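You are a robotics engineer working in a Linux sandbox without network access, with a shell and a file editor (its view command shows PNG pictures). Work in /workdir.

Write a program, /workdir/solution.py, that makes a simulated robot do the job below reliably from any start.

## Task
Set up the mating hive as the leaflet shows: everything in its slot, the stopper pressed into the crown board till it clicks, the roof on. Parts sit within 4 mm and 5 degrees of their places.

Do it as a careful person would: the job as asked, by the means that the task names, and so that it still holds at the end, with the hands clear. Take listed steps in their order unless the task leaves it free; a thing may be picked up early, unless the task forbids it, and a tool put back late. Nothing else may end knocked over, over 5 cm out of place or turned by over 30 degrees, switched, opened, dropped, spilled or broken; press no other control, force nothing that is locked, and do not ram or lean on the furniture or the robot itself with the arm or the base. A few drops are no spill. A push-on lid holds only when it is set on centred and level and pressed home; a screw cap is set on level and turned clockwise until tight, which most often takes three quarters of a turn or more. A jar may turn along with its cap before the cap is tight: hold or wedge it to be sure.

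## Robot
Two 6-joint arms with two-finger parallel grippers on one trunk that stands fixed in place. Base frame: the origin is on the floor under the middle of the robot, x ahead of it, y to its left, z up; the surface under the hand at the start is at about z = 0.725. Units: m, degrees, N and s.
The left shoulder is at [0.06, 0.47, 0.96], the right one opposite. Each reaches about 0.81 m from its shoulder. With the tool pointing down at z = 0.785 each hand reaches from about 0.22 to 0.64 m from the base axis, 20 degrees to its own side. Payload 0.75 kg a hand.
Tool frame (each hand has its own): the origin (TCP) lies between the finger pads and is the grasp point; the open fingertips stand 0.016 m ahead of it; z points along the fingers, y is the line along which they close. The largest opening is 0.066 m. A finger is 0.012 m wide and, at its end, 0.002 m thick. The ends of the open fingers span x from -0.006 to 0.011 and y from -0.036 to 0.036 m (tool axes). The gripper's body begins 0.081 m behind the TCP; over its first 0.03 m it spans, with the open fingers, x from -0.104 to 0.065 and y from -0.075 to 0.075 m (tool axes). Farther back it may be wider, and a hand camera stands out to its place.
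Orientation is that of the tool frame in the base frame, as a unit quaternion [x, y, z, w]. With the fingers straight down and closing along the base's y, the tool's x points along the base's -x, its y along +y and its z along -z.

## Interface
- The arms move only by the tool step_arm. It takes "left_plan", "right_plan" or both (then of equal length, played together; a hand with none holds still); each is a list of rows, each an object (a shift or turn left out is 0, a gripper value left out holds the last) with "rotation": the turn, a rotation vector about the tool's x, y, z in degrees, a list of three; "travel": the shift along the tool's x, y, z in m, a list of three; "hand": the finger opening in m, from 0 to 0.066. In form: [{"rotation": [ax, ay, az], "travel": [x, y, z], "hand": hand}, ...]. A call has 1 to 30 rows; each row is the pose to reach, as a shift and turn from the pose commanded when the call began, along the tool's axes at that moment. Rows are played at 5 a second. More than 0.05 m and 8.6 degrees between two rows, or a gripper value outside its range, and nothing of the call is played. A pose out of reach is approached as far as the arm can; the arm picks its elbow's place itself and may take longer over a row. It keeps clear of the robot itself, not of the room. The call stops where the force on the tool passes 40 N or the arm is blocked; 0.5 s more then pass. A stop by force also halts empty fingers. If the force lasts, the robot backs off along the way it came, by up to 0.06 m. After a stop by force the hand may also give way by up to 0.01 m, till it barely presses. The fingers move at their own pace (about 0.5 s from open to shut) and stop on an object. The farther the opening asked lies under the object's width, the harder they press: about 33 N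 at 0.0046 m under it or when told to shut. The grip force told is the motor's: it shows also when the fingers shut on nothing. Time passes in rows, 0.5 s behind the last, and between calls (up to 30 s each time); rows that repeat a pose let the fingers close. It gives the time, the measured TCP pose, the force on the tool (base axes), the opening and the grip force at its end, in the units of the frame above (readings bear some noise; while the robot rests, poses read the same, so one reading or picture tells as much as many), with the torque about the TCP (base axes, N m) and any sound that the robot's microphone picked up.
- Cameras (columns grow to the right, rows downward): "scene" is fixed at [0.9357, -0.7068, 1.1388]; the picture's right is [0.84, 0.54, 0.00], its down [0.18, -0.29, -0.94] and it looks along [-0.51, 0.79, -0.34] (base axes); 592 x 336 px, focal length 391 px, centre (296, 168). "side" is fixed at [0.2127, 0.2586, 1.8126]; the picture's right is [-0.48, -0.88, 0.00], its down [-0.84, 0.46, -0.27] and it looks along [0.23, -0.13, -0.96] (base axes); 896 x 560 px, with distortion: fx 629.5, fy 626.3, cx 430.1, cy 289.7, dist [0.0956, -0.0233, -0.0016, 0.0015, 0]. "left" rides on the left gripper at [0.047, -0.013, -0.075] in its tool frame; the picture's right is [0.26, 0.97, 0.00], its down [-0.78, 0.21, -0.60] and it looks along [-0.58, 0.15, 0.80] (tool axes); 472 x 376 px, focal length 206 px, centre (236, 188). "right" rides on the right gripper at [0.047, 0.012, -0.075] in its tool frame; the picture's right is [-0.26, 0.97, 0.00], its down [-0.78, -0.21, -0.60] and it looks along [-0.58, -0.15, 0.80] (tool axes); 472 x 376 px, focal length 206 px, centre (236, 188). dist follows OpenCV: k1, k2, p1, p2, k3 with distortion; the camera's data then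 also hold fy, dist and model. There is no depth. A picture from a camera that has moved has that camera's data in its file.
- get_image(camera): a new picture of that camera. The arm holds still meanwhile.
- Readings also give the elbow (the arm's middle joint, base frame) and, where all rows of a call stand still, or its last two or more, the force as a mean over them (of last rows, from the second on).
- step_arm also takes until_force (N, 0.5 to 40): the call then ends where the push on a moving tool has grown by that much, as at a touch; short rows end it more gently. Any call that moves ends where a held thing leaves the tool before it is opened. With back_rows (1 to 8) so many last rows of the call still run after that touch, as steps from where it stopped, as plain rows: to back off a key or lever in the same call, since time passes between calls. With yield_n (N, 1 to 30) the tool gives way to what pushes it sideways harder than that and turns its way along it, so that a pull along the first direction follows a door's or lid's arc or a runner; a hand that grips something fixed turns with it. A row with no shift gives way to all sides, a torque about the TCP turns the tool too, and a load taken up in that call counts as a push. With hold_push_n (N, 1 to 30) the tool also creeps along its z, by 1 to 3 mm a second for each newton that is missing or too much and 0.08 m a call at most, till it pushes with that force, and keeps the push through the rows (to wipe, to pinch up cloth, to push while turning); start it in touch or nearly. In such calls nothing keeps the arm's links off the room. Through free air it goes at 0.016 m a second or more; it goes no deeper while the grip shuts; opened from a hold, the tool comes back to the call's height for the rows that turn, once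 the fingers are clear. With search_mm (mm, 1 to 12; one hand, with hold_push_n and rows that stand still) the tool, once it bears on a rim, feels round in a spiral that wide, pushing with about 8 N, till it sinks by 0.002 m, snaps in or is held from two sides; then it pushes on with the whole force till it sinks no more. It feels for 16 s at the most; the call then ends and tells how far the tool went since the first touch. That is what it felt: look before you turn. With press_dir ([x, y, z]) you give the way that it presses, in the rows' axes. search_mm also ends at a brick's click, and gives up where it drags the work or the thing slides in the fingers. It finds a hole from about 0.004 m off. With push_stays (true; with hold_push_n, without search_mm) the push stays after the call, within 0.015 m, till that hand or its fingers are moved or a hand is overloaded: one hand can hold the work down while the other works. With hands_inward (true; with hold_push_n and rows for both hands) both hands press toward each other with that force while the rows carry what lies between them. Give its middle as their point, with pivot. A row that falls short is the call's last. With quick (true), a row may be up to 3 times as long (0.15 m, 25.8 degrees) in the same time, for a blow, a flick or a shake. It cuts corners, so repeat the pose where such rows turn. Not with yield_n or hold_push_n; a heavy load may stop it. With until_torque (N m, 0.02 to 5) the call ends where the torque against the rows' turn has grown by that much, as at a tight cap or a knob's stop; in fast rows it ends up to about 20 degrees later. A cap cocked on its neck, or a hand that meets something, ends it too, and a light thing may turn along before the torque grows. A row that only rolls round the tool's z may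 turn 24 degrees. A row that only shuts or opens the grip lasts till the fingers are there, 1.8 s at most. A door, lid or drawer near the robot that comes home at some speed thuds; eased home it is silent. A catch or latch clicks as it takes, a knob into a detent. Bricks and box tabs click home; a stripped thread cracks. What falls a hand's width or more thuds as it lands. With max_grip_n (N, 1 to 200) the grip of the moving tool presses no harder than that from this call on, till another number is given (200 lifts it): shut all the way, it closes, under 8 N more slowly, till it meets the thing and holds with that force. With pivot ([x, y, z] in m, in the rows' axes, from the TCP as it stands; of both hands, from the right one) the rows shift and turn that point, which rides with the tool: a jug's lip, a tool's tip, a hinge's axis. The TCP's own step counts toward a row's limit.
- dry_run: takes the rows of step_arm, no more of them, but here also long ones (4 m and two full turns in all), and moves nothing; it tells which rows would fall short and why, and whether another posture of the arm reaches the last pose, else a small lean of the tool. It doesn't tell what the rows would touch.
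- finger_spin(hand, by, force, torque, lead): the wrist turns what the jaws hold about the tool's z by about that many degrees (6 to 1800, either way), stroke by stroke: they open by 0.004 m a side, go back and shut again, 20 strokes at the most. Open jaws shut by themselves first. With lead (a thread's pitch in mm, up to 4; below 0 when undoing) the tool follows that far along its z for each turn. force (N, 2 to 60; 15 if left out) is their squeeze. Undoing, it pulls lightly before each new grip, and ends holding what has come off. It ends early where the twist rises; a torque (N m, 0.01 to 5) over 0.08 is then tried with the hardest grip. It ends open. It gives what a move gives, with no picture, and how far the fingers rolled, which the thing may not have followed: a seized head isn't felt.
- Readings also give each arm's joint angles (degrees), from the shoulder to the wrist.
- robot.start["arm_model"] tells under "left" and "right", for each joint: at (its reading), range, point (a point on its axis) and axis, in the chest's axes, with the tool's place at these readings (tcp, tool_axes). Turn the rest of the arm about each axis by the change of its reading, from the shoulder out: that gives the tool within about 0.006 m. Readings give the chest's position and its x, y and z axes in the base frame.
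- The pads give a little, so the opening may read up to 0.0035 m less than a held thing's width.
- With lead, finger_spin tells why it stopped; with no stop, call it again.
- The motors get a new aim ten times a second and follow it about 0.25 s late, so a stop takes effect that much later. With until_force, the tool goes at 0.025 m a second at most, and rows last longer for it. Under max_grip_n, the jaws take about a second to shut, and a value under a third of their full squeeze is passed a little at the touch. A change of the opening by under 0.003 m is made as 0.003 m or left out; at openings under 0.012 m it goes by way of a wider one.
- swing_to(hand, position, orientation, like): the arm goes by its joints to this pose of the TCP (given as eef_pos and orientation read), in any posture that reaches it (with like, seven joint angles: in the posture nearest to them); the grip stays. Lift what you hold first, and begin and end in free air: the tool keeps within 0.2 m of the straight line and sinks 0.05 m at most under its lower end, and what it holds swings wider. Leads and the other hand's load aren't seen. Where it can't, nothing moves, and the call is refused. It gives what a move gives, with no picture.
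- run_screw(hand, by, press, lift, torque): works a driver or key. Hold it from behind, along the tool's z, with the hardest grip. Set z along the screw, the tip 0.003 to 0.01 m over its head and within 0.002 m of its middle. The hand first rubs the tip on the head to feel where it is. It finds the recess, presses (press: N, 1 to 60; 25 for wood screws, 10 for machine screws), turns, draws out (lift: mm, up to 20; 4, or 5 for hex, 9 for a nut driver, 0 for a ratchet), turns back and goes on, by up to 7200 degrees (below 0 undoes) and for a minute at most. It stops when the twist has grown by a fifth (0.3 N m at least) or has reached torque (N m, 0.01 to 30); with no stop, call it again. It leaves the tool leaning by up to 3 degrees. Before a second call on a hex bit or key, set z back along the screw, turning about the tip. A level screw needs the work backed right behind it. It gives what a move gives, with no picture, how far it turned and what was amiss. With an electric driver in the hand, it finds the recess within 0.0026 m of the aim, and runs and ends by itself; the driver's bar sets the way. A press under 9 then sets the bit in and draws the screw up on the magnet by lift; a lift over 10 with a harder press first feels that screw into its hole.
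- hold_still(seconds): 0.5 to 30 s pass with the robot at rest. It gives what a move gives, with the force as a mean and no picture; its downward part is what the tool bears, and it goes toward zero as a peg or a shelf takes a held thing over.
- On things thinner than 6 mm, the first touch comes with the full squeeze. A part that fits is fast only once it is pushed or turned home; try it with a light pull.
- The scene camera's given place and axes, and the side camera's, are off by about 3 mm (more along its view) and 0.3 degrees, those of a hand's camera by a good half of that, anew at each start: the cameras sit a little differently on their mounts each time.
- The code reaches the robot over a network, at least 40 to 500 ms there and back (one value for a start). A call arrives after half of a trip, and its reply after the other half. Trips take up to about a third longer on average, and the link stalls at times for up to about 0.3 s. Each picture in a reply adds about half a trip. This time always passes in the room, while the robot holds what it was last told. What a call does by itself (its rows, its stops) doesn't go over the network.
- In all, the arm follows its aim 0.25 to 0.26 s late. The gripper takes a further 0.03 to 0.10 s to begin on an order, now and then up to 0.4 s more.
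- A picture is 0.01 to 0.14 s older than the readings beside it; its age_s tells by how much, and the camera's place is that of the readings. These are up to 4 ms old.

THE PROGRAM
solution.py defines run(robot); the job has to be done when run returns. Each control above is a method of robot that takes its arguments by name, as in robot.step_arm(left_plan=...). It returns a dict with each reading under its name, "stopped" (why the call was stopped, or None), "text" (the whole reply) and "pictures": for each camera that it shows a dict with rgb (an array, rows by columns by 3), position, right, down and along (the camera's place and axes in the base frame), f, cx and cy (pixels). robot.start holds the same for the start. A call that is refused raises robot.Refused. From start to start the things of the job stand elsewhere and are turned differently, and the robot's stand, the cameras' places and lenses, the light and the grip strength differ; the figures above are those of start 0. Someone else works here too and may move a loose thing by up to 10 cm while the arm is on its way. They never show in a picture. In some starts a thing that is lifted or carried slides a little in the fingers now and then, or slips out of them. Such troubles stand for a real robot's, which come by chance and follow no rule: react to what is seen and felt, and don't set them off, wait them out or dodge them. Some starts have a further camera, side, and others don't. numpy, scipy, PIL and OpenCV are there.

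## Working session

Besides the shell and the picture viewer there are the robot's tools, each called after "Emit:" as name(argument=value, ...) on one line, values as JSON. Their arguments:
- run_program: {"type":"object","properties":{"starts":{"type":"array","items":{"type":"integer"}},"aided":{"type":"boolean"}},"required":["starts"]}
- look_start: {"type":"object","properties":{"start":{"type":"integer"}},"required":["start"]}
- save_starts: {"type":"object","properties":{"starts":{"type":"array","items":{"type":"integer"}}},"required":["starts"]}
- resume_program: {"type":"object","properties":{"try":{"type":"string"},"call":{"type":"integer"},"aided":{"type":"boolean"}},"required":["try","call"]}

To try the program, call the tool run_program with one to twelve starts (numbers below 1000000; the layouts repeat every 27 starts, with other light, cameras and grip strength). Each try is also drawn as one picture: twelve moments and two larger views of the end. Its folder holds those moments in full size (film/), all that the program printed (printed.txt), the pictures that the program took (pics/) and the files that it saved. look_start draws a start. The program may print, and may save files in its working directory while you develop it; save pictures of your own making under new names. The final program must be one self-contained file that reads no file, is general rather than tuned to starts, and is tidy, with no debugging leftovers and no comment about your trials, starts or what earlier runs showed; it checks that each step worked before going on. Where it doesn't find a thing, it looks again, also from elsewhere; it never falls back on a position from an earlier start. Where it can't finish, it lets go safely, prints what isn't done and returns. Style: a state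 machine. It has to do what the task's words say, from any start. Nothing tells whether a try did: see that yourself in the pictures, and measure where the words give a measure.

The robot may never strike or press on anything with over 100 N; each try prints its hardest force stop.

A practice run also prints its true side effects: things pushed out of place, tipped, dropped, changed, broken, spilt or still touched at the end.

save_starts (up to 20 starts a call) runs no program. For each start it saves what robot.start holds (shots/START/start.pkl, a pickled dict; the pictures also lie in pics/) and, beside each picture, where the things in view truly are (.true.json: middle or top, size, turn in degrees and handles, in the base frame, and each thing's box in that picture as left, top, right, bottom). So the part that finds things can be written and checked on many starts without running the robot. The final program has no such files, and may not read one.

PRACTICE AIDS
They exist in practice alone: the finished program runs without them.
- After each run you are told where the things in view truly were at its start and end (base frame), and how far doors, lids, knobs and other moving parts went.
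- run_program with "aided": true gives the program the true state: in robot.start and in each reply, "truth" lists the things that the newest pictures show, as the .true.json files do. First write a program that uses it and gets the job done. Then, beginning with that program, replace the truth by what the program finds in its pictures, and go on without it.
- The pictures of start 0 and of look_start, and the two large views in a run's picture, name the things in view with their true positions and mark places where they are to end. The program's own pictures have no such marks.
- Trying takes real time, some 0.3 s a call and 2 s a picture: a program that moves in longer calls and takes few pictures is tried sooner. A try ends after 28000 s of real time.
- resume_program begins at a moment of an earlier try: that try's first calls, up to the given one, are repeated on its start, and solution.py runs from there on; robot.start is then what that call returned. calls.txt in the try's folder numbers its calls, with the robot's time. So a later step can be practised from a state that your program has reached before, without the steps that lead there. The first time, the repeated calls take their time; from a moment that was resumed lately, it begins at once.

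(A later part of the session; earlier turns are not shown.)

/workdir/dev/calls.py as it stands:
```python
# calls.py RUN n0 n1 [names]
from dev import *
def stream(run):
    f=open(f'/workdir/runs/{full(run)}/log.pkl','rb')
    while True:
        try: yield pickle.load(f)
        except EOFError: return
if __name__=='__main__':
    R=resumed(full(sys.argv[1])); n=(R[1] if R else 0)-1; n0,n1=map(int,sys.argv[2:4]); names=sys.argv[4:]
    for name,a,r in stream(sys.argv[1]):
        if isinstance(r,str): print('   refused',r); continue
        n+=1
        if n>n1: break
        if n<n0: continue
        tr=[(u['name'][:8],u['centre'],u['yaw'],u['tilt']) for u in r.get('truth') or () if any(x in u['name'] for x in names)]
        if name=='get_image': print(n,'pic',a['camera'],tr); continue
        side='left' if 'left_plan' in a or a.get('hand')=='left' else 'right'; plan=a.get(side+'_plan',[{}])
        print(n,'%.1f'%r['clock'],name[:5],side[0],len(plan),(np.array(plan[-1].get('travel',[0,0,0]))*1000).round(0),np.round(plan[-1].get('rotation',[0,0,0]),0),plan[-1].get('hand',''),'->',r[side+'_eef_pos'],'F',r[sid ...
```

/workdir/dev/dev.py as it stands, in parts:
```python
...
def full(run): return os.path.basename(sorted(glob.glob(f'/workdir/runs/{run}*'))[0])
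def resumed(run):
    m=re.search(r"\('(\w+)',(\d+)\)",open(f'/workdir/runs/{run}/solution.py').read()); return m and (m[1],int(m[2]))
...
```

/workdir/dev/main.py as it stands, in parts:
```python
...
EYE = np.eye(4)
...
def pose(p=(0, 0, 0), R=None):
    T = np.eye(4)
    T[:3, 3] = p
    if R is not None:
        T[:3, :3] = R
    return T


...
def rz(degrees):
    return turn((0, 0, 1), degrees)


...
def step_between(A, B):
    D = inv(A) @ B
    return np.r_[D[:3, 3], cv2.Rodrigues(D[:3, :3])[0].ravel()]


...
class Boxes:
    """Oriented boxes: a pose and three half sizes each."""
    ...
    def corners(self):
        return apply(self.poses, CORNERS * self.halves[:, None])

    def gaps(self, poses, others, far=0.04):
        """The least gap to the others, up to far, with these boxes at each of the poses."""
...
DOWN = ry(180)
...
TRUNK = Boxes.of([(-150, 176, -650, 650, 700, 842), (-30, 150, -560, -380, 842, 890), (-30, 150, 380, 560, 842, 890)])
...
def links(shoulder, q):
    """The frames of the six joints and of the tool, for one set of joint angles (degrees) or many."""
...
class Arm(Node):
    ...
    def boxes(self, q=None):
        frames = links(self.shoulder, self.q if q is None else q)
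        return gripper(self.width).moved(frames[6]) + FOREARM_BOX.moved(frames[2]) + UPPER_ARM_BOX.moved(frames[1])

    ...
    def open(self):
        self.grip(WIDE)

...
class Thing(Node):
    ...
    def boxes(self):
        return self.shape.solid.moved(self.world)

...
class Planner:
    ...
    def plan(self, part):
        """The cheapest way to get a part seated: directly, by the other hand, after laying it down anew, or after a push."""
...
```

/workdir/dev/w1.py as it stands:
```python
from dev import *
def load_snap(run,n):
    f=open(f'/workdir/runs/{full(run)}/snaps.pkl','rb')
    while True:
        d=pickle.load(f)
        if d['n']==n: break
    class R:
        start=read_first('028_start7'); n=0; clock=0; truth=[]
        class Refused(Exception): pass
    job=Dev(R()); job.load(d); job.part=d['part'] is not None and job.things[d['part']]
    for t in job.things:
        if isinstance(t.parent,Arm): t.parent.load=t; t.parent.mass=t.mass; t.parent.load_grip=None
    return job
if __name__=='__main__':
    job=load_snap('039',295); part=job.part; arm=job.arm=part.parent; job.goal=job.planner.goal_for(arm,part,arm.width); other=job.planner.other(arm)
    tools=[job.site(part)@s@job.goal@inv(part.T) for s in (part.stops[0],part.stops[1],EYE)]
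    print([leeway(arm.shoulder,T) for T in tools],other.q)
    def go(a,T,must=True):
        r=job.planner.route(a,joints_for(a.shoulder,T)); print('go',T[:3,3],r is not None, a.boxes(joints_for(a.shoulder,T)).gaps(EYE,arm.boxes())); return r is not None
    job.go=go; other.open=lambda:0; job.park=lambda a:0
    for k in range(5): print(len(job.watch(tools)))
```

```bash
cd /workdir/dev; awk '/Taking the stopper/{f=1} f' /workdir/runs/046_start14/log.txt | cut -c1-200 | head -24; echo; awk '/Taking the hive roof/{f=1} f' /workdir/runs/046_start20/log.txt | cut -c1-220 | head -90
```

```text
Taking the stopper
 458   888s take right stopper tilt 15 q [   3.   31.  112.   11.   49. -153.] w 26.0
 460   897s match r holder 0.66/242 holder 0.76/94 stoppe 0.52/54  0.5s holder[-1.  0.  0.] y+0 t0/0 holder[-2.  3.  0.] y-0 t0/0
 463   902s match r stoppe 0.55/66  0.1s stoppe[-3.  3.  0.] y-71 t0/0
 466   908s    lower True [-0.6 -0.7 -0.7] miss 1.0 F [ 1.3 -0.7  1.5]
 467   910s    width 23.8
 470   914s match r stoppe 0.66/36  0.1s stoppe[-4.  3. -1.] y-76 t1/1
 476   936s match rl stoppe 0.32/58 hive 0.49/408 board 0.47/272 | off [ 2.  -1.6 37. ] [ 0.9 -0.2 -0.3]  1.0s stoppe[-2.  2.  0.] y-76 t1/2 hive[-2.  3.  0.] y-0 t0/0
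 478   942s    lower True [-0.  -0.7 -0.2] miss 0.8 F [ 0.2 -0.3  1.7]
 480   942s match rl hive 0.47/383 board 0.45/221  0.7s hive[-2.  3.  0.] y-0 t0/0 board[-3.  3. -0.] y-0 t1/0
 481   945s    lower True [0.1 0.  0.5] miss 0.3 F [0.8 0.5 2.1]
 483   945s match rl hive 0.49/365 board 0.46/198  0.6s hive[-2.  3.  0.] y-0 t0/0 board[-3.  3. -0.] y-0 t1/0
   [486] heard: snap
   [488] heard: pop
 495   966s match rl stoppe 0.41/62 hive 0.48/490 board 0.52/262 | off [ 0.  -1.3  1. ] [0.2 0.4 0.1]  1.1s stoppe[-4.  3. -1.] y-75 t0/0 hive[-2.  3.  0.] y-0 t0/0
Taking the hive roof
 495   966s take left hive roof tilt 20 q [ -41.   28.  109.   16.   59. -147.] w 20.0
 498   976s match l roof 0.67/200  0.2s roof[-2.  3. -0.] y+0 t0/0
 501   981s match l roof 0.66/184  0.2s roof[-2.  3. -0.] y+0 t0/0
 503   986s    lower True [ 0.4 -0.5  1.9] miss 0.9 F [ 0.8 -0.8  1.7]
 504   988s    width 19.6
 507   992s match l roof 0.53/140  0.1s roof[-2.  4. -0.] y-0 t0/0
 512  1011s match lr roof 0.65/361 hive 0.42/189 | off [ 2.8  3.1 43.4] [-0.2 -0.7  0.3]  0.6s roof[-3.  3. -2.] y-0 t1/1 hive[-4.  3.  0.] y-1 t0/0
 516  1020s    lower True [ 0.7  0.5 -1.1] miss 1.1 F [ 0.7 -2.2 -0.8]

Taking the hive roof
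 524   919s take left hive roof tilt 0 q [-15.  10. 138.   0.  31.  74.] w 20.0
   [525] left hand out of reach, approached as far as the arm can: row 14 (row 14: the arm would meet the robot's body; short by 0.005 m and 2.0 degrees)
 528   933s match l roof 0.57/148  0.2s roof[ 3.  4. -0.] y+0 t0/0
 531   939s match l roof 0.62/139  0.1s roof[ 2.  3. -0.] y+0 t0/0
 536   957s match l roof 0.63/155  0.1s roof[ 1.  3. -0.] y+0 t0/0
 541   974s match l roof 0.62/161  0.1s roof[ 2.  3. -0.] y+0 t0/0
 548   996s    lower False [ -5.4 -79.3 103.7] miss 98.0 F [ 0.5 -1.4 -0.5]
Trouble: the fingers met something on their way to the hive roof
Taking the hive roof
 549  1000s take left hive roof tilt 20 q [-28.  16. 134.  26.  44.  41.] w 20.0
 552  1004s match l roof 0.59/202  0.2s roof[ 2.  2. -0.] y+0 t0/0
 555  1008s match l roof 0.67/196  0.1s roof[ 1.  3. -0.] y+0 t0/0
 560  1018s match l roof 0.63/237  0.2s roof[ 2.  2. -0.] y+0 t0/0
 565  1028s match l roof 0.62/231  0.2s roof[ 2.  2. -0.] y+0 t0/0
 572  1042s    lower False [-18.7  -5.1  38.4] miss 24.0 F [ 2.1 -2.2 -2.1]
Trouble: the fingers met something on their way to the hive roof
Taking the hive roof
 573  1044s take left hive roof tilt 20 q [  2.  12. 141. -38.  34. -55.] w 20.0
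 577  1053s match l roof 0.59/204  0.2s roof[ 2.  2. -0.] y+0 t0/0
 580  1059s match l roof 0.64/180  0.1s roof[ 2.  2. -0.] y+0 t0/0
 585  1069s match l roof 0.64/229  0.1s roof[ 2.  2. -0.] y+0 t0/0
 590  1078s match l roof 0.62/214  0.2s roof[ 2.  2. -0.] y+0 t0/0
 597  1094s    lower False [ 7.9 -0.5 53.4] miss 24.4 F [ 0.7 -0.5  1.5]
Trouble: the fingers met something on their way to the hive roof
Taking the hive roof
 599  1098s take left hive roof tilt 40 q [ 15.  20. 139. -56.  49. 152.] w 20.0
 604  1114s match l roof 0.64/109  0.1s roof[ 2.  2. -0.] y+0 t0/0
 607  1118s match l roof 0.72/168  0.1s roof[ 2.  2. -0.] y+0 t0/0
 612  1128s match l roof 0.74/203  0.2s roof[ 2.  1. -0.] y+0 t0/0
 617  1138s match l roof 0.71/166  0.1s roof[ 1.  1. -0.] y+0 t0/0
 624  1154s    lower False [30.2  2.4  6.8] miss 33.8 F [ 0.6 -0.1  1.9]
Trouble: the fingers met something on their way to the hive roof
Taking the hive roof
 625  1157s take left hive roof tilt 40 q [-35.  27. 123.  37.  61.  27.] w 20.0
 629  1166s match l roof 0.15/229 LOST ['hive roof'] 0.2s roof[-33.   1.  -0.] y-3 t0/0
Trouble: not where it was: hive roof
 631  1170s match l hive 0.83/42 leafle 0.89/71 holder 0.58/29  0.4s hive[2. 2. 0.] y-1 t0/0
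 633  1174s match l hive 0.82/50 leafle 0.46/109 holder 0.40/7  0.3s hive[2. 2. 0.] y-1 t0/0
 633  1174s spot hive roof 2 False  [0.34 0.41 0.76] 1.2s 
 635  1182s match l   0.1s hive[2. 2. 0.] y-1 t0/0
 635  1182s spot hive roof 3 True 0.65/527 [0.37 0.41 0.76] 4.2s roof[ 2.  1. -1.] y-0 t0/0
Taking the hive roof
 635  1182s take left hive roof tilt 0 q [-12.  16. 128.  -0.  36.  76.] w 20.0
 637  1192s match l roof 0.57/158  0.1s roof[ 2.  1. -1.] y-0 t0/0
 640  1197s match l roof 0.68/167  0.2s roof[6. 0. 0.] y-0 t1/0
 645  1208s match l roof 0.14/167 LOST ['hive roof'] 0.2s roof[27.  0.  0.] y+2 t1/0
Trouble: not where it was: hive roof
 648  1212s match l hive 0.76/221 holder 0.08/2  0.4s hive[2. 2. 0.] y-0 t0/0
 650  1217s match l hive 0.74/84 leafle 0.69/33 holder 0.42/42  0.6s hive[2. 2. 0.] y-0 t0/0
 650  1217s spot hive roof 2 True 0.61/345 [0.33 0.41 0.76] 3.6s roof[ 3.  4. -0.] y+1 t0/0
Taking the hive roof
 650  1217s take left hive roof tilt 0 q [-12.  11. 136.   0.  32.  77.] w 20.0
 652  1225s match l roof 0.62/161  0.2s roof[ 3.  4. -0.] y+1 t0/0
 655  1230s match l roof 0.71/208  0.2s roof[ 4.  4. -0.] y+0 t0/0
 660  1240s match l roof 0.63/162  0.2s roof[ 4.  4. -0.] y+0 t0/0
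 665  1249s match l roof 0.68/188  0.2s roof[ 4.  4. -0.] y+0 t0/0
 675  1271s    lower False [25.7 30.6 20.5] miss 43.3 F [ 0.5 -0.8 37.7]
Trouble: the fingers met something on their way to the hive roof
Taking the hive roof
 676  1273s take left hive roof tilt 50 q [ 20.  27. 133. -57.  59. 159.] w 20.0
 680  1281s match l roof 0.74/145  0.1s roof[ 4.  2. -0.] y-0 t0/0
 685  1291s match l roof 0.75/195  0.2s roof[ 3.  0. -0.] y-0 t0/0
 690  1301s match l roof 0.80/203  0.2s roof[ 3.  0. -0.] y-0 t0/0
   [695] stopped in row 4 (left hand): the force on the tool passed its limit at 50 N (the readings are from after the stop); the commanded pose is now the measured one
Trouble: the left arm was stopped: stopped in row 4 (left hand): the force on the tool passed its limit at 50 N (the readings are from after the stop); the commanded pose is now the measured one
Taking the hive roof
 697  1319s take left hive roof tilt 50 q [ -38.   31.  122.   42.   68. -157.] w 20.0
   [699] stopped (left hand): the force on the tool passed its limit at 40 N (the readings are from after the stop); the commanded pose is now the measured one
   [700] stopped in row 3 (left hand): the force on the tool passed its limit at 54 N (the readings are from after the stop); the commanded pose is now the measured one
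Trouble: the left arm was stopped: stopped in row 3 (left hand): the force on the tool passed its limit at 54 N (the readings are from after the stop); the commanded pose is now the measured one
Taking the hive roof
 702  1328s take left hive roof tilt 20 q [-25.  16. 132.  28.  43.  45.] w 20.0
   [704] stopped in row 6 (left hand): the force on the tool passed its limit at 45 N (the readings are from after the stop); the commanded pose is now the measured one
Trouble: the left arm was stopped: stopped in row 6 (left hand): the force on the tool passed its limit at 45 N (the readings are from after the stop); the commanded pose is now the measured one
Taking the hive roof
 706  1338s take left hive roof tilt 20 q [  3.  13. 137. -35.  36. 125.] w 20.0
Trouble: it found no way there; nothing moved
   [707] left hand out of reach, approached as far as the arm can: row 2 (row 2: the arm would meet the robot's body; short by 0.006 m and 3.0 degrees)
   [708] left hand out of reach, approached as far as the arm can: row 1 (row 1: the arm would meet the robot's body; short by 0.029 m and 5.0 degrees)
Taking the hive roof
 708  1340s take left hive roof tilt 30 q [ 10.  17. 136. -45.  43. -39.] w 20.0
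Trouble: it found no way there; nothing moved
   [710] left hand out of reach, approached as far as the arm can: row 1 (row 1: joint 6 at its end (1 is at the shoulder); short by 0.01 m and 1.0 degrees)
Taking the hive roof
 711  1346s take left hive roof tilt 30 q [-31.  21. 129.  35.  51.  34.] w 20.0
Trouble: it found no way there; nothing moved
Not done: hive roof
   [712] left hand out of reach, approached as far as the arm can: row 3 (row 3: joint 6 at its end (1 is at the shoulder); short by 0.032 m and 2.0 degrees)
   [713] left hand out of reach, approached as far as the arm can: row 1 (row 1: joint 6 at its end (1 is at the shoulder); short by 0.032 m and 2.0 degrees)
```

```bash
cd /workdir/dev; python3 calls.py 046_start14 481 496 stopper | cut -c1-220; echo; cat > jj.py <<'E'
from calls import *
R=resumed(full(sys.argv[1])); n=(R[1] if R else 0)-1; n0,n1=map(int,sys.argv[2:4])
for name,a,r in stream(sys.argv[1]):
    if isinstance(r,str): print('   refused',r); continue
    n+=1
    if n>n1: break
    if n<n0 or name=='get_image': continue
    side='left' if 'left_plan' in a or a.get('hand')=='left' else 'right'; plan=a.get(side+'_plan',[{}])
    extra=[l for l in r['text'].split('\n') if l.strip() and not l.startswith(('clock','left_','right_','chest','left joints allow','right joints allow','stops so far'))]
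    print(n,'%.1f'%r['clock'],name[:5],side[0],len(plan),(np.array(plan[-1].get('travel',[0,0,0]))*1000).round(0),np.round(plan[-1].get('rotation',[0,0,0]),0),plan[-1].get('hand',''),'->',r[side+'_eef_pos'],r[side+'_joint angles'],'F',r[side+'_ft_force'],' '.join(extra)[:150])
E
python3 jj.py 046_start20 520 552
```

```text
481 945.0 step_ r 5 [3. 0. 7.] [-0.  0.  0.]  -> [0.4321, -0.0239, 0.8626] F [0.8, 0.5, 2.1] w 0.0238 32.8 [('stopper', [0.429, -0.026, 0.85], -32.0, 1)] 
482 pic right [('stopper', [0.429, -0.026, 0.85], -32.0, 1)]
483 pic left [('stopper', [0.429, -0.026, 0.85], -32.0, 1)]
484 948.4 step_ r 6 [ 6. -3.  7.] [ 1.  1. -1.]  -> [0.4321, -0.0245, 0.8613] F [-0.4, 0.5, 10.7] w 0.0238 33.4 [('stopper', [0.429, -0.026, 0.85], -32.0, 1)] 
485 950.4 step_ r 6 [ 6. -3. 12.] [ 1.  1. -0.]  -> [0.4321, -0.0246, 0.8612] F [-0.2, -1.6, 15.8] w 0.0238 32.9 [('stopper', [0.428, -0.026, 0.849], -32.0, 1)] 
486 952.3 step_ r 6 [ 5. -3. 10.] [ 1.  1. -0.]  -> [0.4326, -0.0246, 0.8608] F [2.5, 2.1, 25.9] w 0.0236 32.7 [('stopper', [0.429, -0.026, 0.849], -32.0, 1)] 
487 954.2 step_ r 6 [-10.   4. -19.] [-2. -1.  1.]  -> [0.4325, -0.0245, 0.8608] F [0.0, -1.2, 10.4] w 0.0236 33.3 [('stopper', [0.429, -0.026, 0.849], -32.0, 1)] 
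488 956.5 step_ r 3 [0 0 0] [0 0 0] 0.04 -> [0.4323, -0.0239, 0.8614] F [2.6, 3.2, 0.1] w 0.0397 0.1 [('stopper', [0.429, -0.026, 0.85], -32.0, 0)] 
489 958.1 step_ r 4 [ -7.   4. -11.] [-1. -1.  1.]  -> [0.4319, -0.0242, 0.8612] F [-4.0, -4.7, 3.5] w 0.0395 0.1 [('stopper', [0.429, -0.026, 0.85], -32.0, 0)] 
490 959.6 step_ r 3 [0 0 0] [0 0 0] 0.0445 -> [0.4325, -0.0239, 0.8611] F [-0.9, -2.2, 4.4] w 0.0445 0.1 [('stopper', [0.429, -0.026, 0.85], -32.0, 0)] 
491 962.2 step_ r 9 [ -6.   4. -60.] [-2. -0.  0.]  -> [0.4232, -0.0213, 0.8978] F [1.1, 1.5, -2.3] w 0.0445 0.0 [('stopper', [0.429, -0.026, 0.85], -32.0, 0)] 
492 964.1 step_ r 6 [ -6.  -1. -18.] [ 0. -0.  0.]  -> [0.4229, -0.0219, 0.9152] F [0.6, 0.6, -2.4] w 0.0445 0.0 [('stopper', [0.429, -0.026, 0.85], -32.0, 0)] 
493 965.7 step_ r 3 [0 0 0] [0 0 0] 0.066 -> [0.4225, -0.0213, 0.9174] F [-1.6, -1.0, -2.0] w 0.0659 0.0 [('stopper', [0.429, -0.026, 0.85], -32.0, 0)] 
494 pic right [('stopper', [0.429, -0.026, 0.85], -32.0, 0)]
495 pic left [('stopper', [0.429, -0.026, 0.85], -32.0, 0)]
496 972.1 step_ l 18 [ 71. 120.  -7.] [-13. -29. -27.]  -> [0.3784, 0.1413, 0.9475] F [6.1, -2.7, -1.5] w 0.0659 0.1 [('stopper', [0.429, -0.026, 0.85], -32.0, 0)] 

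520 915.6 step_ r 9 [ -6.   1. -59.] [-2. -1.  0.]  -> [0.3299, 0.0434, 0.8966] [67.3, 49.2, 0.0, 44.9, -14.8, 82.4, 71.2] F [1.3, 3.4, -2.0] 
521 917.4 step_ r 6 [ -3.  -4. -19.] [ 0.  0. -0.]  -> [0.3285, 0.0403, 0.9162] [67.3, 47.7, 0.0, 44.1, -14.7, 84.8, 70.5] F [1.0, 1.5, -1.4] 
522 918.8 step_ r 3 [0 0 0] [0 0 0] 0.066 -> [0.328, 0.0406, 0.9206] [67.3, 47.6, 0.0, 43.3, -14.6, 85.5, 70.4] F [-0.4, -0.3, -2.2] 
525 923.6 step_ l 20 [ -71. -130.   44.] [10. -1. 36.]  -> [0.141, 0.104, 1.0022] [109.4, 17.9, 0.0, 121.5, -84.8, 95.4, -143.7] F [-1.6, -3.8, -1.5] left hand out of reach, approached as far as the arm can: row 14 (row 14: the arm would meet the robot's body; short by 0.005 m and 2.0 degrees)
526 928.2 step_ l 20 [-156.   45.  103.] [-22. -65. -72.]  -> [0.2739, 0.2434, 0.9943] [73.2, 3.7, 0.0, 113.1, -44.2, 91.0, -97.5] F [0.8, -1.0, -1.3] 
527 932.8 step_ l 20 [ 40. -28.  22.] [ -9. -36. -73.]  -> [0.3132, 0.27, 1.0181] [48.0, -9.9, 0.0, 110.7, -16.3, 75.0, -56.1] F [-0.7, 1.1, -1.2] 
529 934.5 step_ l 3 [0 0 0] [0 0 0] 0.04 -> [0.3134, 0.27, 1.0184] [47.9, -9.9, 0.0, 110.6, -16.3, 75.0, -56.2] F [-1.3, -0.1, -0.8] 
530 938.6 step_ l 18 [15. -1. 85.] [ 1.  1. -1.]  -> [0.3412, 0.2915, 0.9403] [41.5, -3.8, 0.0, 119.8, -17.9, 59.4, -55.8] F [3.5, -3.4, 0.2] 
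532 943.7 step_ l 21 [ 2. -3.  4.] [ 0. -0. -0.]  -> [0.3397, 0.296, 0.9382] [41.1, -4.3, 0.0, 120.7, -17.9, 59.0, -56.0] F [1.5, -2.0, -0.2] 
533 948.2 step_ l 20 [ 4. -3.  6.] [ 1. -0. -1.]  -> [0.3389, 0.302, 0.9319] [40.1, -4.3, 0.0, 122.0, -17.6, 57.8, -56.0] F [2.3, -2.7, -0.6] 
534 952.7 step_ l 19 [ 4. -3.  6.] [ 1. -0. -1.]  -> [0.3386, 0.3059, 0.9272] [39.1, -3.9, 0.0, 122.4, -16.7, 57.8, -56.5] F [2.3, -2.6, 0.5] 
535 957.1 step_ l 19 [ 4. -4.  5.] [ 1. -0. -1.]  -> [0.336, 0.3104, 0.9208] [38.5, -3.7, 0.0, 123.4, -16.3, 57.0, -56.6] F [2.5, -2.5, 0.3] 
537 961.5 step_ l 18 [ 4. -4.  6.] [ 1. -0. -1.]  -> [0.3343, 0.3157, 0.916] [37.7, -3.7, 0.0, 124.4, -16.0, 56.4, -56.5] F [2.3, -2.0, -0.9] 
538 965.7 step_ l 18 [ 4. -4.  5.] [ 1. -0. -1.]  -> [0.3325, 0.3211, 0.9101] [36.7, -3.8, 0.0, 125.7, -15.4, 55.2, -56.9] F [2.2, -2.7, -1.2] 
539 969.7 step_ l 17 [ 4. -4.  5.] [ 1. -0. -1.]  -> [0.332, 0.3268, 0.9066] [35.6, -3.8, 0.0, 126.4, -14.8, 54.7, -57.6] F [2.5, -2.4, -0.2] 
540 973.5 step_ l 16 [ 4. -4.  5.] [ 1. -0. -1.]  -> [0.3279, 0.332, 0.9013] [34.9, -3.8, 0.0, 127.4, -14.2, 54.5, -57.6] F [2.7, -2.5, -0.2] 
542 977.5 step_ l 16 [ 4. -4.  5.] [ 1. -0. -1.]  -> [0.3268, 0.3375, 0.8962] [33.9, -3.6, 0.0, 128.4, -14.0, 53.6, -57.4] F [3.0, -1.8, -1.9] 
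543 981.1 step_ l 14 [ 4. -4.  5.] [ 1. -0. -1.]  -> [0.3249, 0.3409, 0.8918] [33.2, -3.4, 0.0, 129.1, -13.4, 53.1, -57.8] F [2.6, -2.4, -0.4] 
544 984.4 step_ l 14 [ 4. -4.  5.] [ 1. -0. -1.]  -> [0.3218, 0.3461, 0.8881] [32.3, -3.4, 0.0, 129.9, -12.7, 52.8, -57.9] F [1.1, -0.9, -0.6] 
545 987.7 step_ l 13 [ 4. -4.  5.] [ 1. -0. -1.]  -> [0.3195, 0.3508, 0.8834] [31.5, -3.5, 0.0, 131.1, -12.5, 51.8, -57.8] F [2.8, -1.8, -0.3] 
546 990.1 step_ l 9 [-31.  -6. -16.] [-2.  9. 13.]  -> [0.3088, 0.3186, 0.8987] [43.8, -2.0, 0.0, 127.4, -21.6, 59.3, -54.4] F [0.3, -0.2, 1.7] 
547 993.3 step_ l 13 [ 2. -3.  3.] [ 0. -0. -1.]  -> [0.3067, 0.3234, 0.8923] [43.1, -1.6, 0.0, 128.4, -21.3, 58.4, -54.3] F [1.7, -2.8, -0.6] 
548 996.2 step_ l 12 [ 2. -2.  2.] [ 0. -1. -1.]  -> [0.3055, 0.3271, 0.8912] [42.3, -2.3, 0.0, 129.3, -20.8, 57.6, -54.7] F [0.5, -1.4, -0.5] 
549 999.6 step_ l 14 [27. -1. 20.] [  3.  -8. -13.]  -> [0.3162, 0.358, 0.8787] [30.4, -3.6, 0.0, 132.3, -12.3, 51.2, -58.2] F [3.2, -1.7, -1.1] 
550 1001.0 step_ l 3 [0 0 0] [0 0 0] 0.066 -> [0.3156, 0.3582, 0.8784] [30.1, -3.6, 0.0, 132.3, -11.7, 51.2, -58.9] F [2.3, -1.2, -0.3] 
551 1003.6 step_ l 10 [-61.  -2. -63.] [ 1. 25.  7.]  -> [0.3017, 0.2904, 0.9332] [53.2, 7.3, 0.0, 112.7, -25.7, 83.1, -41.2] F [-1.5, 3.8, -0.6] 
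```

```bash
cd /workdir/dev; grep -h -o "out of reach, approached.*" /workdir/runs/*/log.txt /workdir/runs/*/printed.txt 2>/dev/null | sed 's/[0-9.]\+/N/g' | sort | uniq -c | sort -rn | head; grep -c "out of reach, appr" /workdir/runs/*/log.txt | grep -v ":0"; cat > m3.py <<'E'
from calls import *
from w1 import load_snap
run,N=sys.argv[1],int(sys.argv[2]); prev=None; n=-1
for name,a,r in stream(run):
    if isinstance(r,str): continue
    n+=1
    if n==N:
        side='left' if 'left_plan' in a else 'right'
        P=lambda r:pose(r[side+'_eef_pos'],Rotation.from_quat(r[side+'_orientation']).as_matrix())
        d=step_between(P(prev),P(r)); print('moved',d[:3]*1000,np.degrees(d[3:]),'dt',r['clock']-prev['clock']); print(r['text'])
        for k,row in enumerate(a[side+'_plan']): print(k+1,np.array(row['travel'])*1000,np.array(row['rotation']))
        break
    if name!='get_image': prev=r
E
python3 m3.py 046_start20 525; python3 m3.py 044_start16 588 | grep -v "^left_\|^right_\|^chest"
```

```text
      3 out of reach, approached as far as the arm can: row N (row N: the arm would meet the robot's body; short by N m and N degrees)
      3 out of reach, approached as far as the arm can: row N (row N: joint N at its end (N is at the shoulder); short by N m and N degrees)
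      1 out of reach, approached as far as the arm can: row N (row N: the arm is stretched; short by N m and N degrees)
/workdir/runs/044_start16/log.txt:1
/workdir/runs/046_start20/log.txt:6
moved [-30.3  -79.9  -56.97] [19.77 24.73 53.1 ] dt 4.800000000000068
clock: 923.6
left_eef_pos: [0.141, 0.104, 1.0022]
left_orientation: [-0.376, 0.593, -0.498, 0.509]
left_ft_force: [-1.6, -3.8, -1.5]
left_moment: [0.01, 0.11, -0.03]
left_width: 0.0654
left_grasp_force: 0.1
left_joint angles: [109.4, 17.9, 0.0, 121.5, -84.8, 95.4, -143.7]
left_elbow: [0.01, 0.3299, 1.2272]
left hand out of reach, approached as far as the arm can: row 14 (row 14: the arm would meet the robot's body; short by 0.005 m and 2.0 degrees)
right_eef_pos: [0.3284, 0.0408, 0.9202]
right_orientation: [0.019, 0.991, -0.015, 0.131]
right_ft_force: [3.1, 6.5, -0.4]
right_moment: [0.02, 0.03, 0.0]
right_width: 0.0659
right_grasp_force: 0.1
right_joint angles: [67.3, 47.5, 0.0, 43.6, -14.6, 85.0, 70.3]
right_elbow: [0.1611, -0.2291, 1.119]
left joints allow a turn about the tool's z of: [30.0, -310.0]
chest position: [0.0, -0.0001, 0.9599]
chest axes: [[1.0, 0.0, 0.0], [0.0, 1.0, 0.0], [0.0, 0.0, 1.0]]
1 [ 4.57 -6.24 -3.73] [-0.29  0.1  -0.6 ]
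2 [  1.21 -13.71  -8.99] [0.93 2.4  4.57]
3 [ -2.79 -22.98 -15.52] [ 2.61  5.25 10.95]
4 [ -5.22 -28.84 -19.68] [ 3.81  7.06 14.97]
5 [ -7.64 -34.71 -23.84] [ 5.01  8.87 18.99]
6 [-10.24 -41.14 -28.48] [ 6.53 10.86 23.4 ]
7 [-12.84 -47.57 -33.12] [ 8.05 12.85 27.8 ]
8 [-15.39 -53.87 -37.76] [ 9.77 14.82 32.12]
9 [-17.94 -60.17 -42.41] [11.5  16.79 36.44]
10 [-20.26 -65.71 -46.59] [13.24 18.54 40.24]
11 [-22.57 -71.24 -50.77] [14.99 20.3  44.04]
12 [-26.33 -79.8  -57.38] [18.02 23.03 49.92]
13 [-28.81 -85.17 -61.6 ] [20.09 24.76 53.62]
14 [-29.68 -87.   -63.05] [20.82 25.35 54.88]
15 [-35.26 -94.08 -43.12] [18.73 20.86 52.2 ]
16 [ -40.84 -101.15  -23.19] [16.63 16.39 49.48]
17 [ -46.42 -108.23   -3.26] [14.53 11.95 46.72]
18 [ -53.17 -114.94   12.2 ] [12.97  8.05 43.85]
19 [ -61.49 -122.41   28.26] [11.38  3.74 40.45]
20 [ -71.43 -130.48   44.41] [ 9.8  -0.92 36.48]
moved [-0.27  0.89 -0.3 ] [-0.15 -0.07 -0.11] dt 1.599999999999909
clock: 1237.0
right hand out of reach, approached as far as the arm can: row 1 (row 1: the arm is stretched; short by 0.0 m and 4.0 degrees)
right joints allow a turn about the tool's z of: [170.0, -170.0]Traceback (most recent call last):
  File "/workdir/dev/m3.py", line 11, in <module>
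    for k,row in enumerate(a[side+'_plan']): print(k+1,np.array(row['travel'])*1000,np.array(row['rotation']))
                                                                ~~~^^^^^^^^^^
KeyError: 'travel'
```

```bash
cd /workdir/dev; cat > m4.py <<'E'
from w1 import *
job=load_snap('046_start20',524); L,R=job.arms
q=np.delete([109.4, 17.9, 0.0, 121.5, -84.8, 95.4, -143.7],2)*L.signs
B=L.boxes(q); F=links(L.shoulder,q)
print('wrist',F[4][:3,3],'tool z',F[6][:3,2],'x',F[6][:3,0])
for k in range(len(B.poses)-6,len(B.poses)):
    b=Boxes(B.poses[k],B.halves[k]); print(k,b.gaps(EYE,TRUNK,0.3),b.gaps(EYE,R.boxes(),0.3),b.corners()[0].min(0),b.corners()[0].max(0))
E
python3 m4.py; cat > /workdir/solution.py <<'E'
import sys; sys.path.insert(0,'/workdir/dev')
from main import *
import re
def run(robot):
    sh=np.array([0.06,-0.47,0.96]); T=links(sh,np.array([15.,-15,100,0,90,0]))[-1]
    r=robot.swing_to(hand='right',position=T[:3,3].tolist(),orientation=Rotation.from_matrix(T[:3,:3]).as_quat().tolist())
    A=pose(r['left_eef_pos'],Rotation.from_quat(r['left_orientation']).as_matrix())
    f=open('map.txt','w')
    def row(T): s=step_between(A,T); return {"travel": s[:3].tolist(), "rotation": np.degrees(s[3:]).tolist()}
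    for y in (0.25,0.15,0.05,-0.05):
        for x in (-0.05,0.0,0.05,0.1,0.14,0.18,0.22,0.26):
            R=rz(0)@DOWN
            rows=[row(pose((x,y,1.1))@R),row(pose((x,y,0.75))@R)]
            t=robot.dry_run(left_plan=rows)['text']
            print(x,y,t.replace('\n',' | ')[:400],file=f)
E
```

```text
wrist [-0.05  0.15  1.  ] tool z [ 0.98 -0.21  0.01] x [-0.2  -0.95 -0.23]
14 [0.08] [0.16] [0.02 0.07 0.92] [0.08 0.17 1.08]
15 [0.11] [0.16] [0.02 0.05 0.96] [0.08 0.13 1.03]
16 [0.13] [0.17] [-0.01  0.11  0.97] [0.09 0.24 1.06]
17 [0.11] [0.2] [-0.07  0.08  0.95] [0.04 0.2  1.05]
18 [0.12] [0.25] [-0.11  0.09  0.96] [0.07 0.4  1.28]
19 [0.05] [0.24] [-0.05  0.28  0.94] [0.12 0.52 1.29]
```

Emit:
run_program(starts=[20], aided=true)

```text
start 20: the program ran to its end; ended at 3 s after 33 calls; force stops 0; side effects: none; picture: runs/047_start20/film.png
truly, at the start (base frame, m): mating hive middle [0.401, 0.111, 0.784], turned -88.0 degrees; fondant feeder middle [0.28, -0.083, 0.773], turned 108.0 degrees; comb frame middle [0.481, -0.134, 0.781], turned -92.0 degrees; comb frame middle [0.479, -0.178, 0.781], turned -92.0 degrees; comb frame middle [0.478, -0.222, 0.781], turned -92.0 degrees; comb frame middle [0.476, -0.266, 0.781], turned -92.0 degrees; queen excluder middle [0.474, -0.306, 0.786], turned -92.0 degrees; entrance slide middle [0.266, -0.303, 0.73], turned 43.0 degrees; crown board middle [0.559, 0.479, 0.736], turned 5.0 degrees; hive roof middle [0.316, 0.405, 0.758], turned -90.0 degrees; stopper middle [0.393, -0.431, 0.736], turned 89.0 degrees; slide holder middle [0.31, -0.2, 0.741], turned 0.0 degrees; frame holder middle [0.478, -0.218, 0.738], turned -92.0 degrees; leaflet middle [0.73, 0.069, 0.858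], turned -77.0 degrees
truly, at the end (base frame, m): mating hive middle [0.401, 0.111, 0.784], turned -88.0 degrees; fondant feeder middle [0.28, -0.083, 0.773], turned 108.0 degrees; comb frame middle [0.481, -0.134, 0.781], turned -92.0 degrees; comb frame middle [0.479, -0.178, 0.781], turned -92.0 degrees; comb frame middle [0.478, -0.222, 0.781], turned -92.0 degrees; comb frame middle [0.476, -0.266, 0.781], turned -92.0 degrees; queen excluder middle [0.474, -0.306, 0.786], turned -92.0 degrees; entrance slide middle [0.266, -0.303, 0.73], turned 43.0 degrees; crown board middle [0.559, 0.479, 0.736], turned 5.0 degrees; hive roof middle [0.316, 0.405, 0.758], turned -90.0 degrees; stopper middle [0.393, -0.431, 0.736], turned 89.0 degrees; slide holder middle [0.31, -0.2, 0.741], turned 0.0 degrees; frame holder middle [0.478, -0.218, 0.738], turned -92.0 degrees; leaflet middle [0.73, 0.069, 0.858], turned -77.0 degrees
```

```bash
cut -c1-260 /workdir/runs/047_start20/map.txt
```

```text
-0.05 0.25 left hand would fall short: row 1, 2 (row 1: the arm would meet the robot's body; short by 0.035 m and 0.0 degrees; no clear posture reaches the last pose from here)
0.0 0.25 left hand would fall short: row 2 (row 2: the arm would meet the robot's body; short by 0.101 m and 0.0 degrees; no clear posture reaches the last pose from here)
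0.05 0.25 left hand would fall short: row 2 (row 2: the arm would meet the robot's body; short by 0.102 m and 0.0 degrees; no clear posture reaches the last pose from here)
0.1 0.25 left hand would fall short: row 2 (row 2: the arm would meet the robot's body; short by 0.101 m and 0.0 degrees; no clear posture reaches the last pose from here)
0.14 0.25 left hand would fall short: row 2 (row 2: the arm would meet the robot's body; short by 0.101 m and 0.0 degrees; no clear posture reaches the last pose from here)
0.18 0.25 left hand would fall short: row 2 (row 2: the arm would meet the robot's body; short by 0.101 m and 0.0 degrees; no clear posture reaches the last pose from here)
0.22 0.25 left hand would fall short: row 2 (row 2: the arm would meet the robot's body; short by 0.012 m and 0.0 degrees; no clear posture reaches the last pose from here; it does with the tool turned by [-11.0, 11.0, 0.0] degrees about the base axes)
0.26 0.25 every row is in reach
-0.05 0.15 left hand would fall short: row 2 (row 2: the arm would meet the robot's body; short by 0.34 m and 0.0 degrees; no clear posture reaches the last pose from here)
0.0 0.15 left hand would fall short: row 2 (row 2: the arm would meet the robot's body; short by 0.099 m and 0.0 degrees; no clear posture reaches the last pose from here)
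0.05 0.15 left hand would fall short: row 2 (row 2: the arm would meet the robot's body; short by 0.1 m and 0.0 degrees; no clear posture reaches the last pose from here)
0.1 0.15 left hand would fall short: row 2 (row 2: the arm would meet the robot's body; short by 0.1 m and 0.0 degrees; no clear posture reaches the last pose from here)
0.14 0.15 left hand would fall short: row 2 (row 2: the arm would meet the robot's body; short by 0.1 m and 0.0 degrees; no clear posture reaches the last pose from here)
0.18 0.15 left hand would fall short: row 2 (row 2: the arm would meet the robot's body; short by 0.1 m and 0.0 degrees; no clear posture reaches the last pose from here)
0.22 0.15 left hand would fall short: row 2 (row 2: the arm would meet the robot's body; short by 0.012 m and 0.0 degrees; no clear posture reaches the last pose from here; it does with the tool turned by [-11.0, 11.0, 0.0] degrees about the base axes)
0.26 0.15 every row is in reach
-0.05 0.05 left hand would fall short: row 2 (row 2: the arm would meet the robot's body; short by 0.097 m and 0.0 degrees; no clear posture reaches the last pose from here)
0.0 0.05 left hand would fall short: row 2 (row 2: the arm would meet the robot's body; short by 0.097 m and 0.0 degrees; no clear posture reaches the last pose from here)
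0.05 0.05 left hand would fall short: row 2 (row 2: the arm would meet the robot's body; short by 0.097 m and 0.0 degrees; no clear posture reaches the last pose from here)
0.1 0.05 left hand would fall short: row 2 (row 2: the arm would meet the robot's body; short by 0.098 m and 0.0 degrees; no clear posture reaches the last pose from here)
0.14 0.05 left hand would fall short: row 2 (row 2: the arm would meet the robot's body; short by 0.098 m and 0.0 degrees; no clear posture reaches the last pose from here)
0.18 0.05 left hand would fall short: row 2 (row 2: the arm would meet the robot's body; short by 0.098 m and 0.0 degrees; no clear posture reaches the last pose from here)
0.22 0.05 left hand would fall short: row 2 (row 2: the arm would meet the robot's body; short by 0.009 m and 0.0 degrees; no clear posture reaches the last pose from here; it does with the tool turned by [-11.0, 11.0, 0.0] degrees about the base axes)
0.26 0.05 every row is in reach
-0.05 -0.05 left hand would fall short: row 1, 2 (row 1: the arm is stretched; short by 0.043 m and 0.0 degrees; no clear posture reaches the last pose from here)
0.0 -0.05 left hand would fall short: row 1, 2 (row 1: the arm is stretched; short by 0.031 m and 0.0 degrees; no clear posture reaches the last pose from here)
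0.05 -0.05 left hand would fall short: row 1, 2 (row 1: the arm is stretched; short by 0.022 m and 0.0 degrees; no clear posture reaches the last pose from here)
0.1 -0.05 left hand would fall short: row 1, 2 (row 1: the arm is stretched; short by 0.023 m and 0.0 degrees; no clear posture reaches the last pose from here)
0.14 -0.05 left hand would fall short: row 1, 2 (row 1: joint 5 at its end (1 is at the shoulder); short by 0.028 m and 0.0 degrees; no clear posture reaches the last pose from here)
0.18 -0.05 left hand would fall short: row 1, 2 (row 1: the arm is stretched; short by 0.038 m and 0.0 degrees; no clear posture reaches the last pose from here)
0.22 -0.05 left hand would fall short: row 1, 2 (row 1: the arm is stretched; short by 0.053 m and 0.0 degrees; no clear posture reaches the last pose from here; it does with the tool turned by [-11.0, 11.0, 0.0] degrees about the base axes)
0.26 -0.05 left hand would fall short: row 1, 2 (row 1: the arm is stretched; short by 0.064 m and 0.0 degrees; another posture of the arm reaches the last pose)
```

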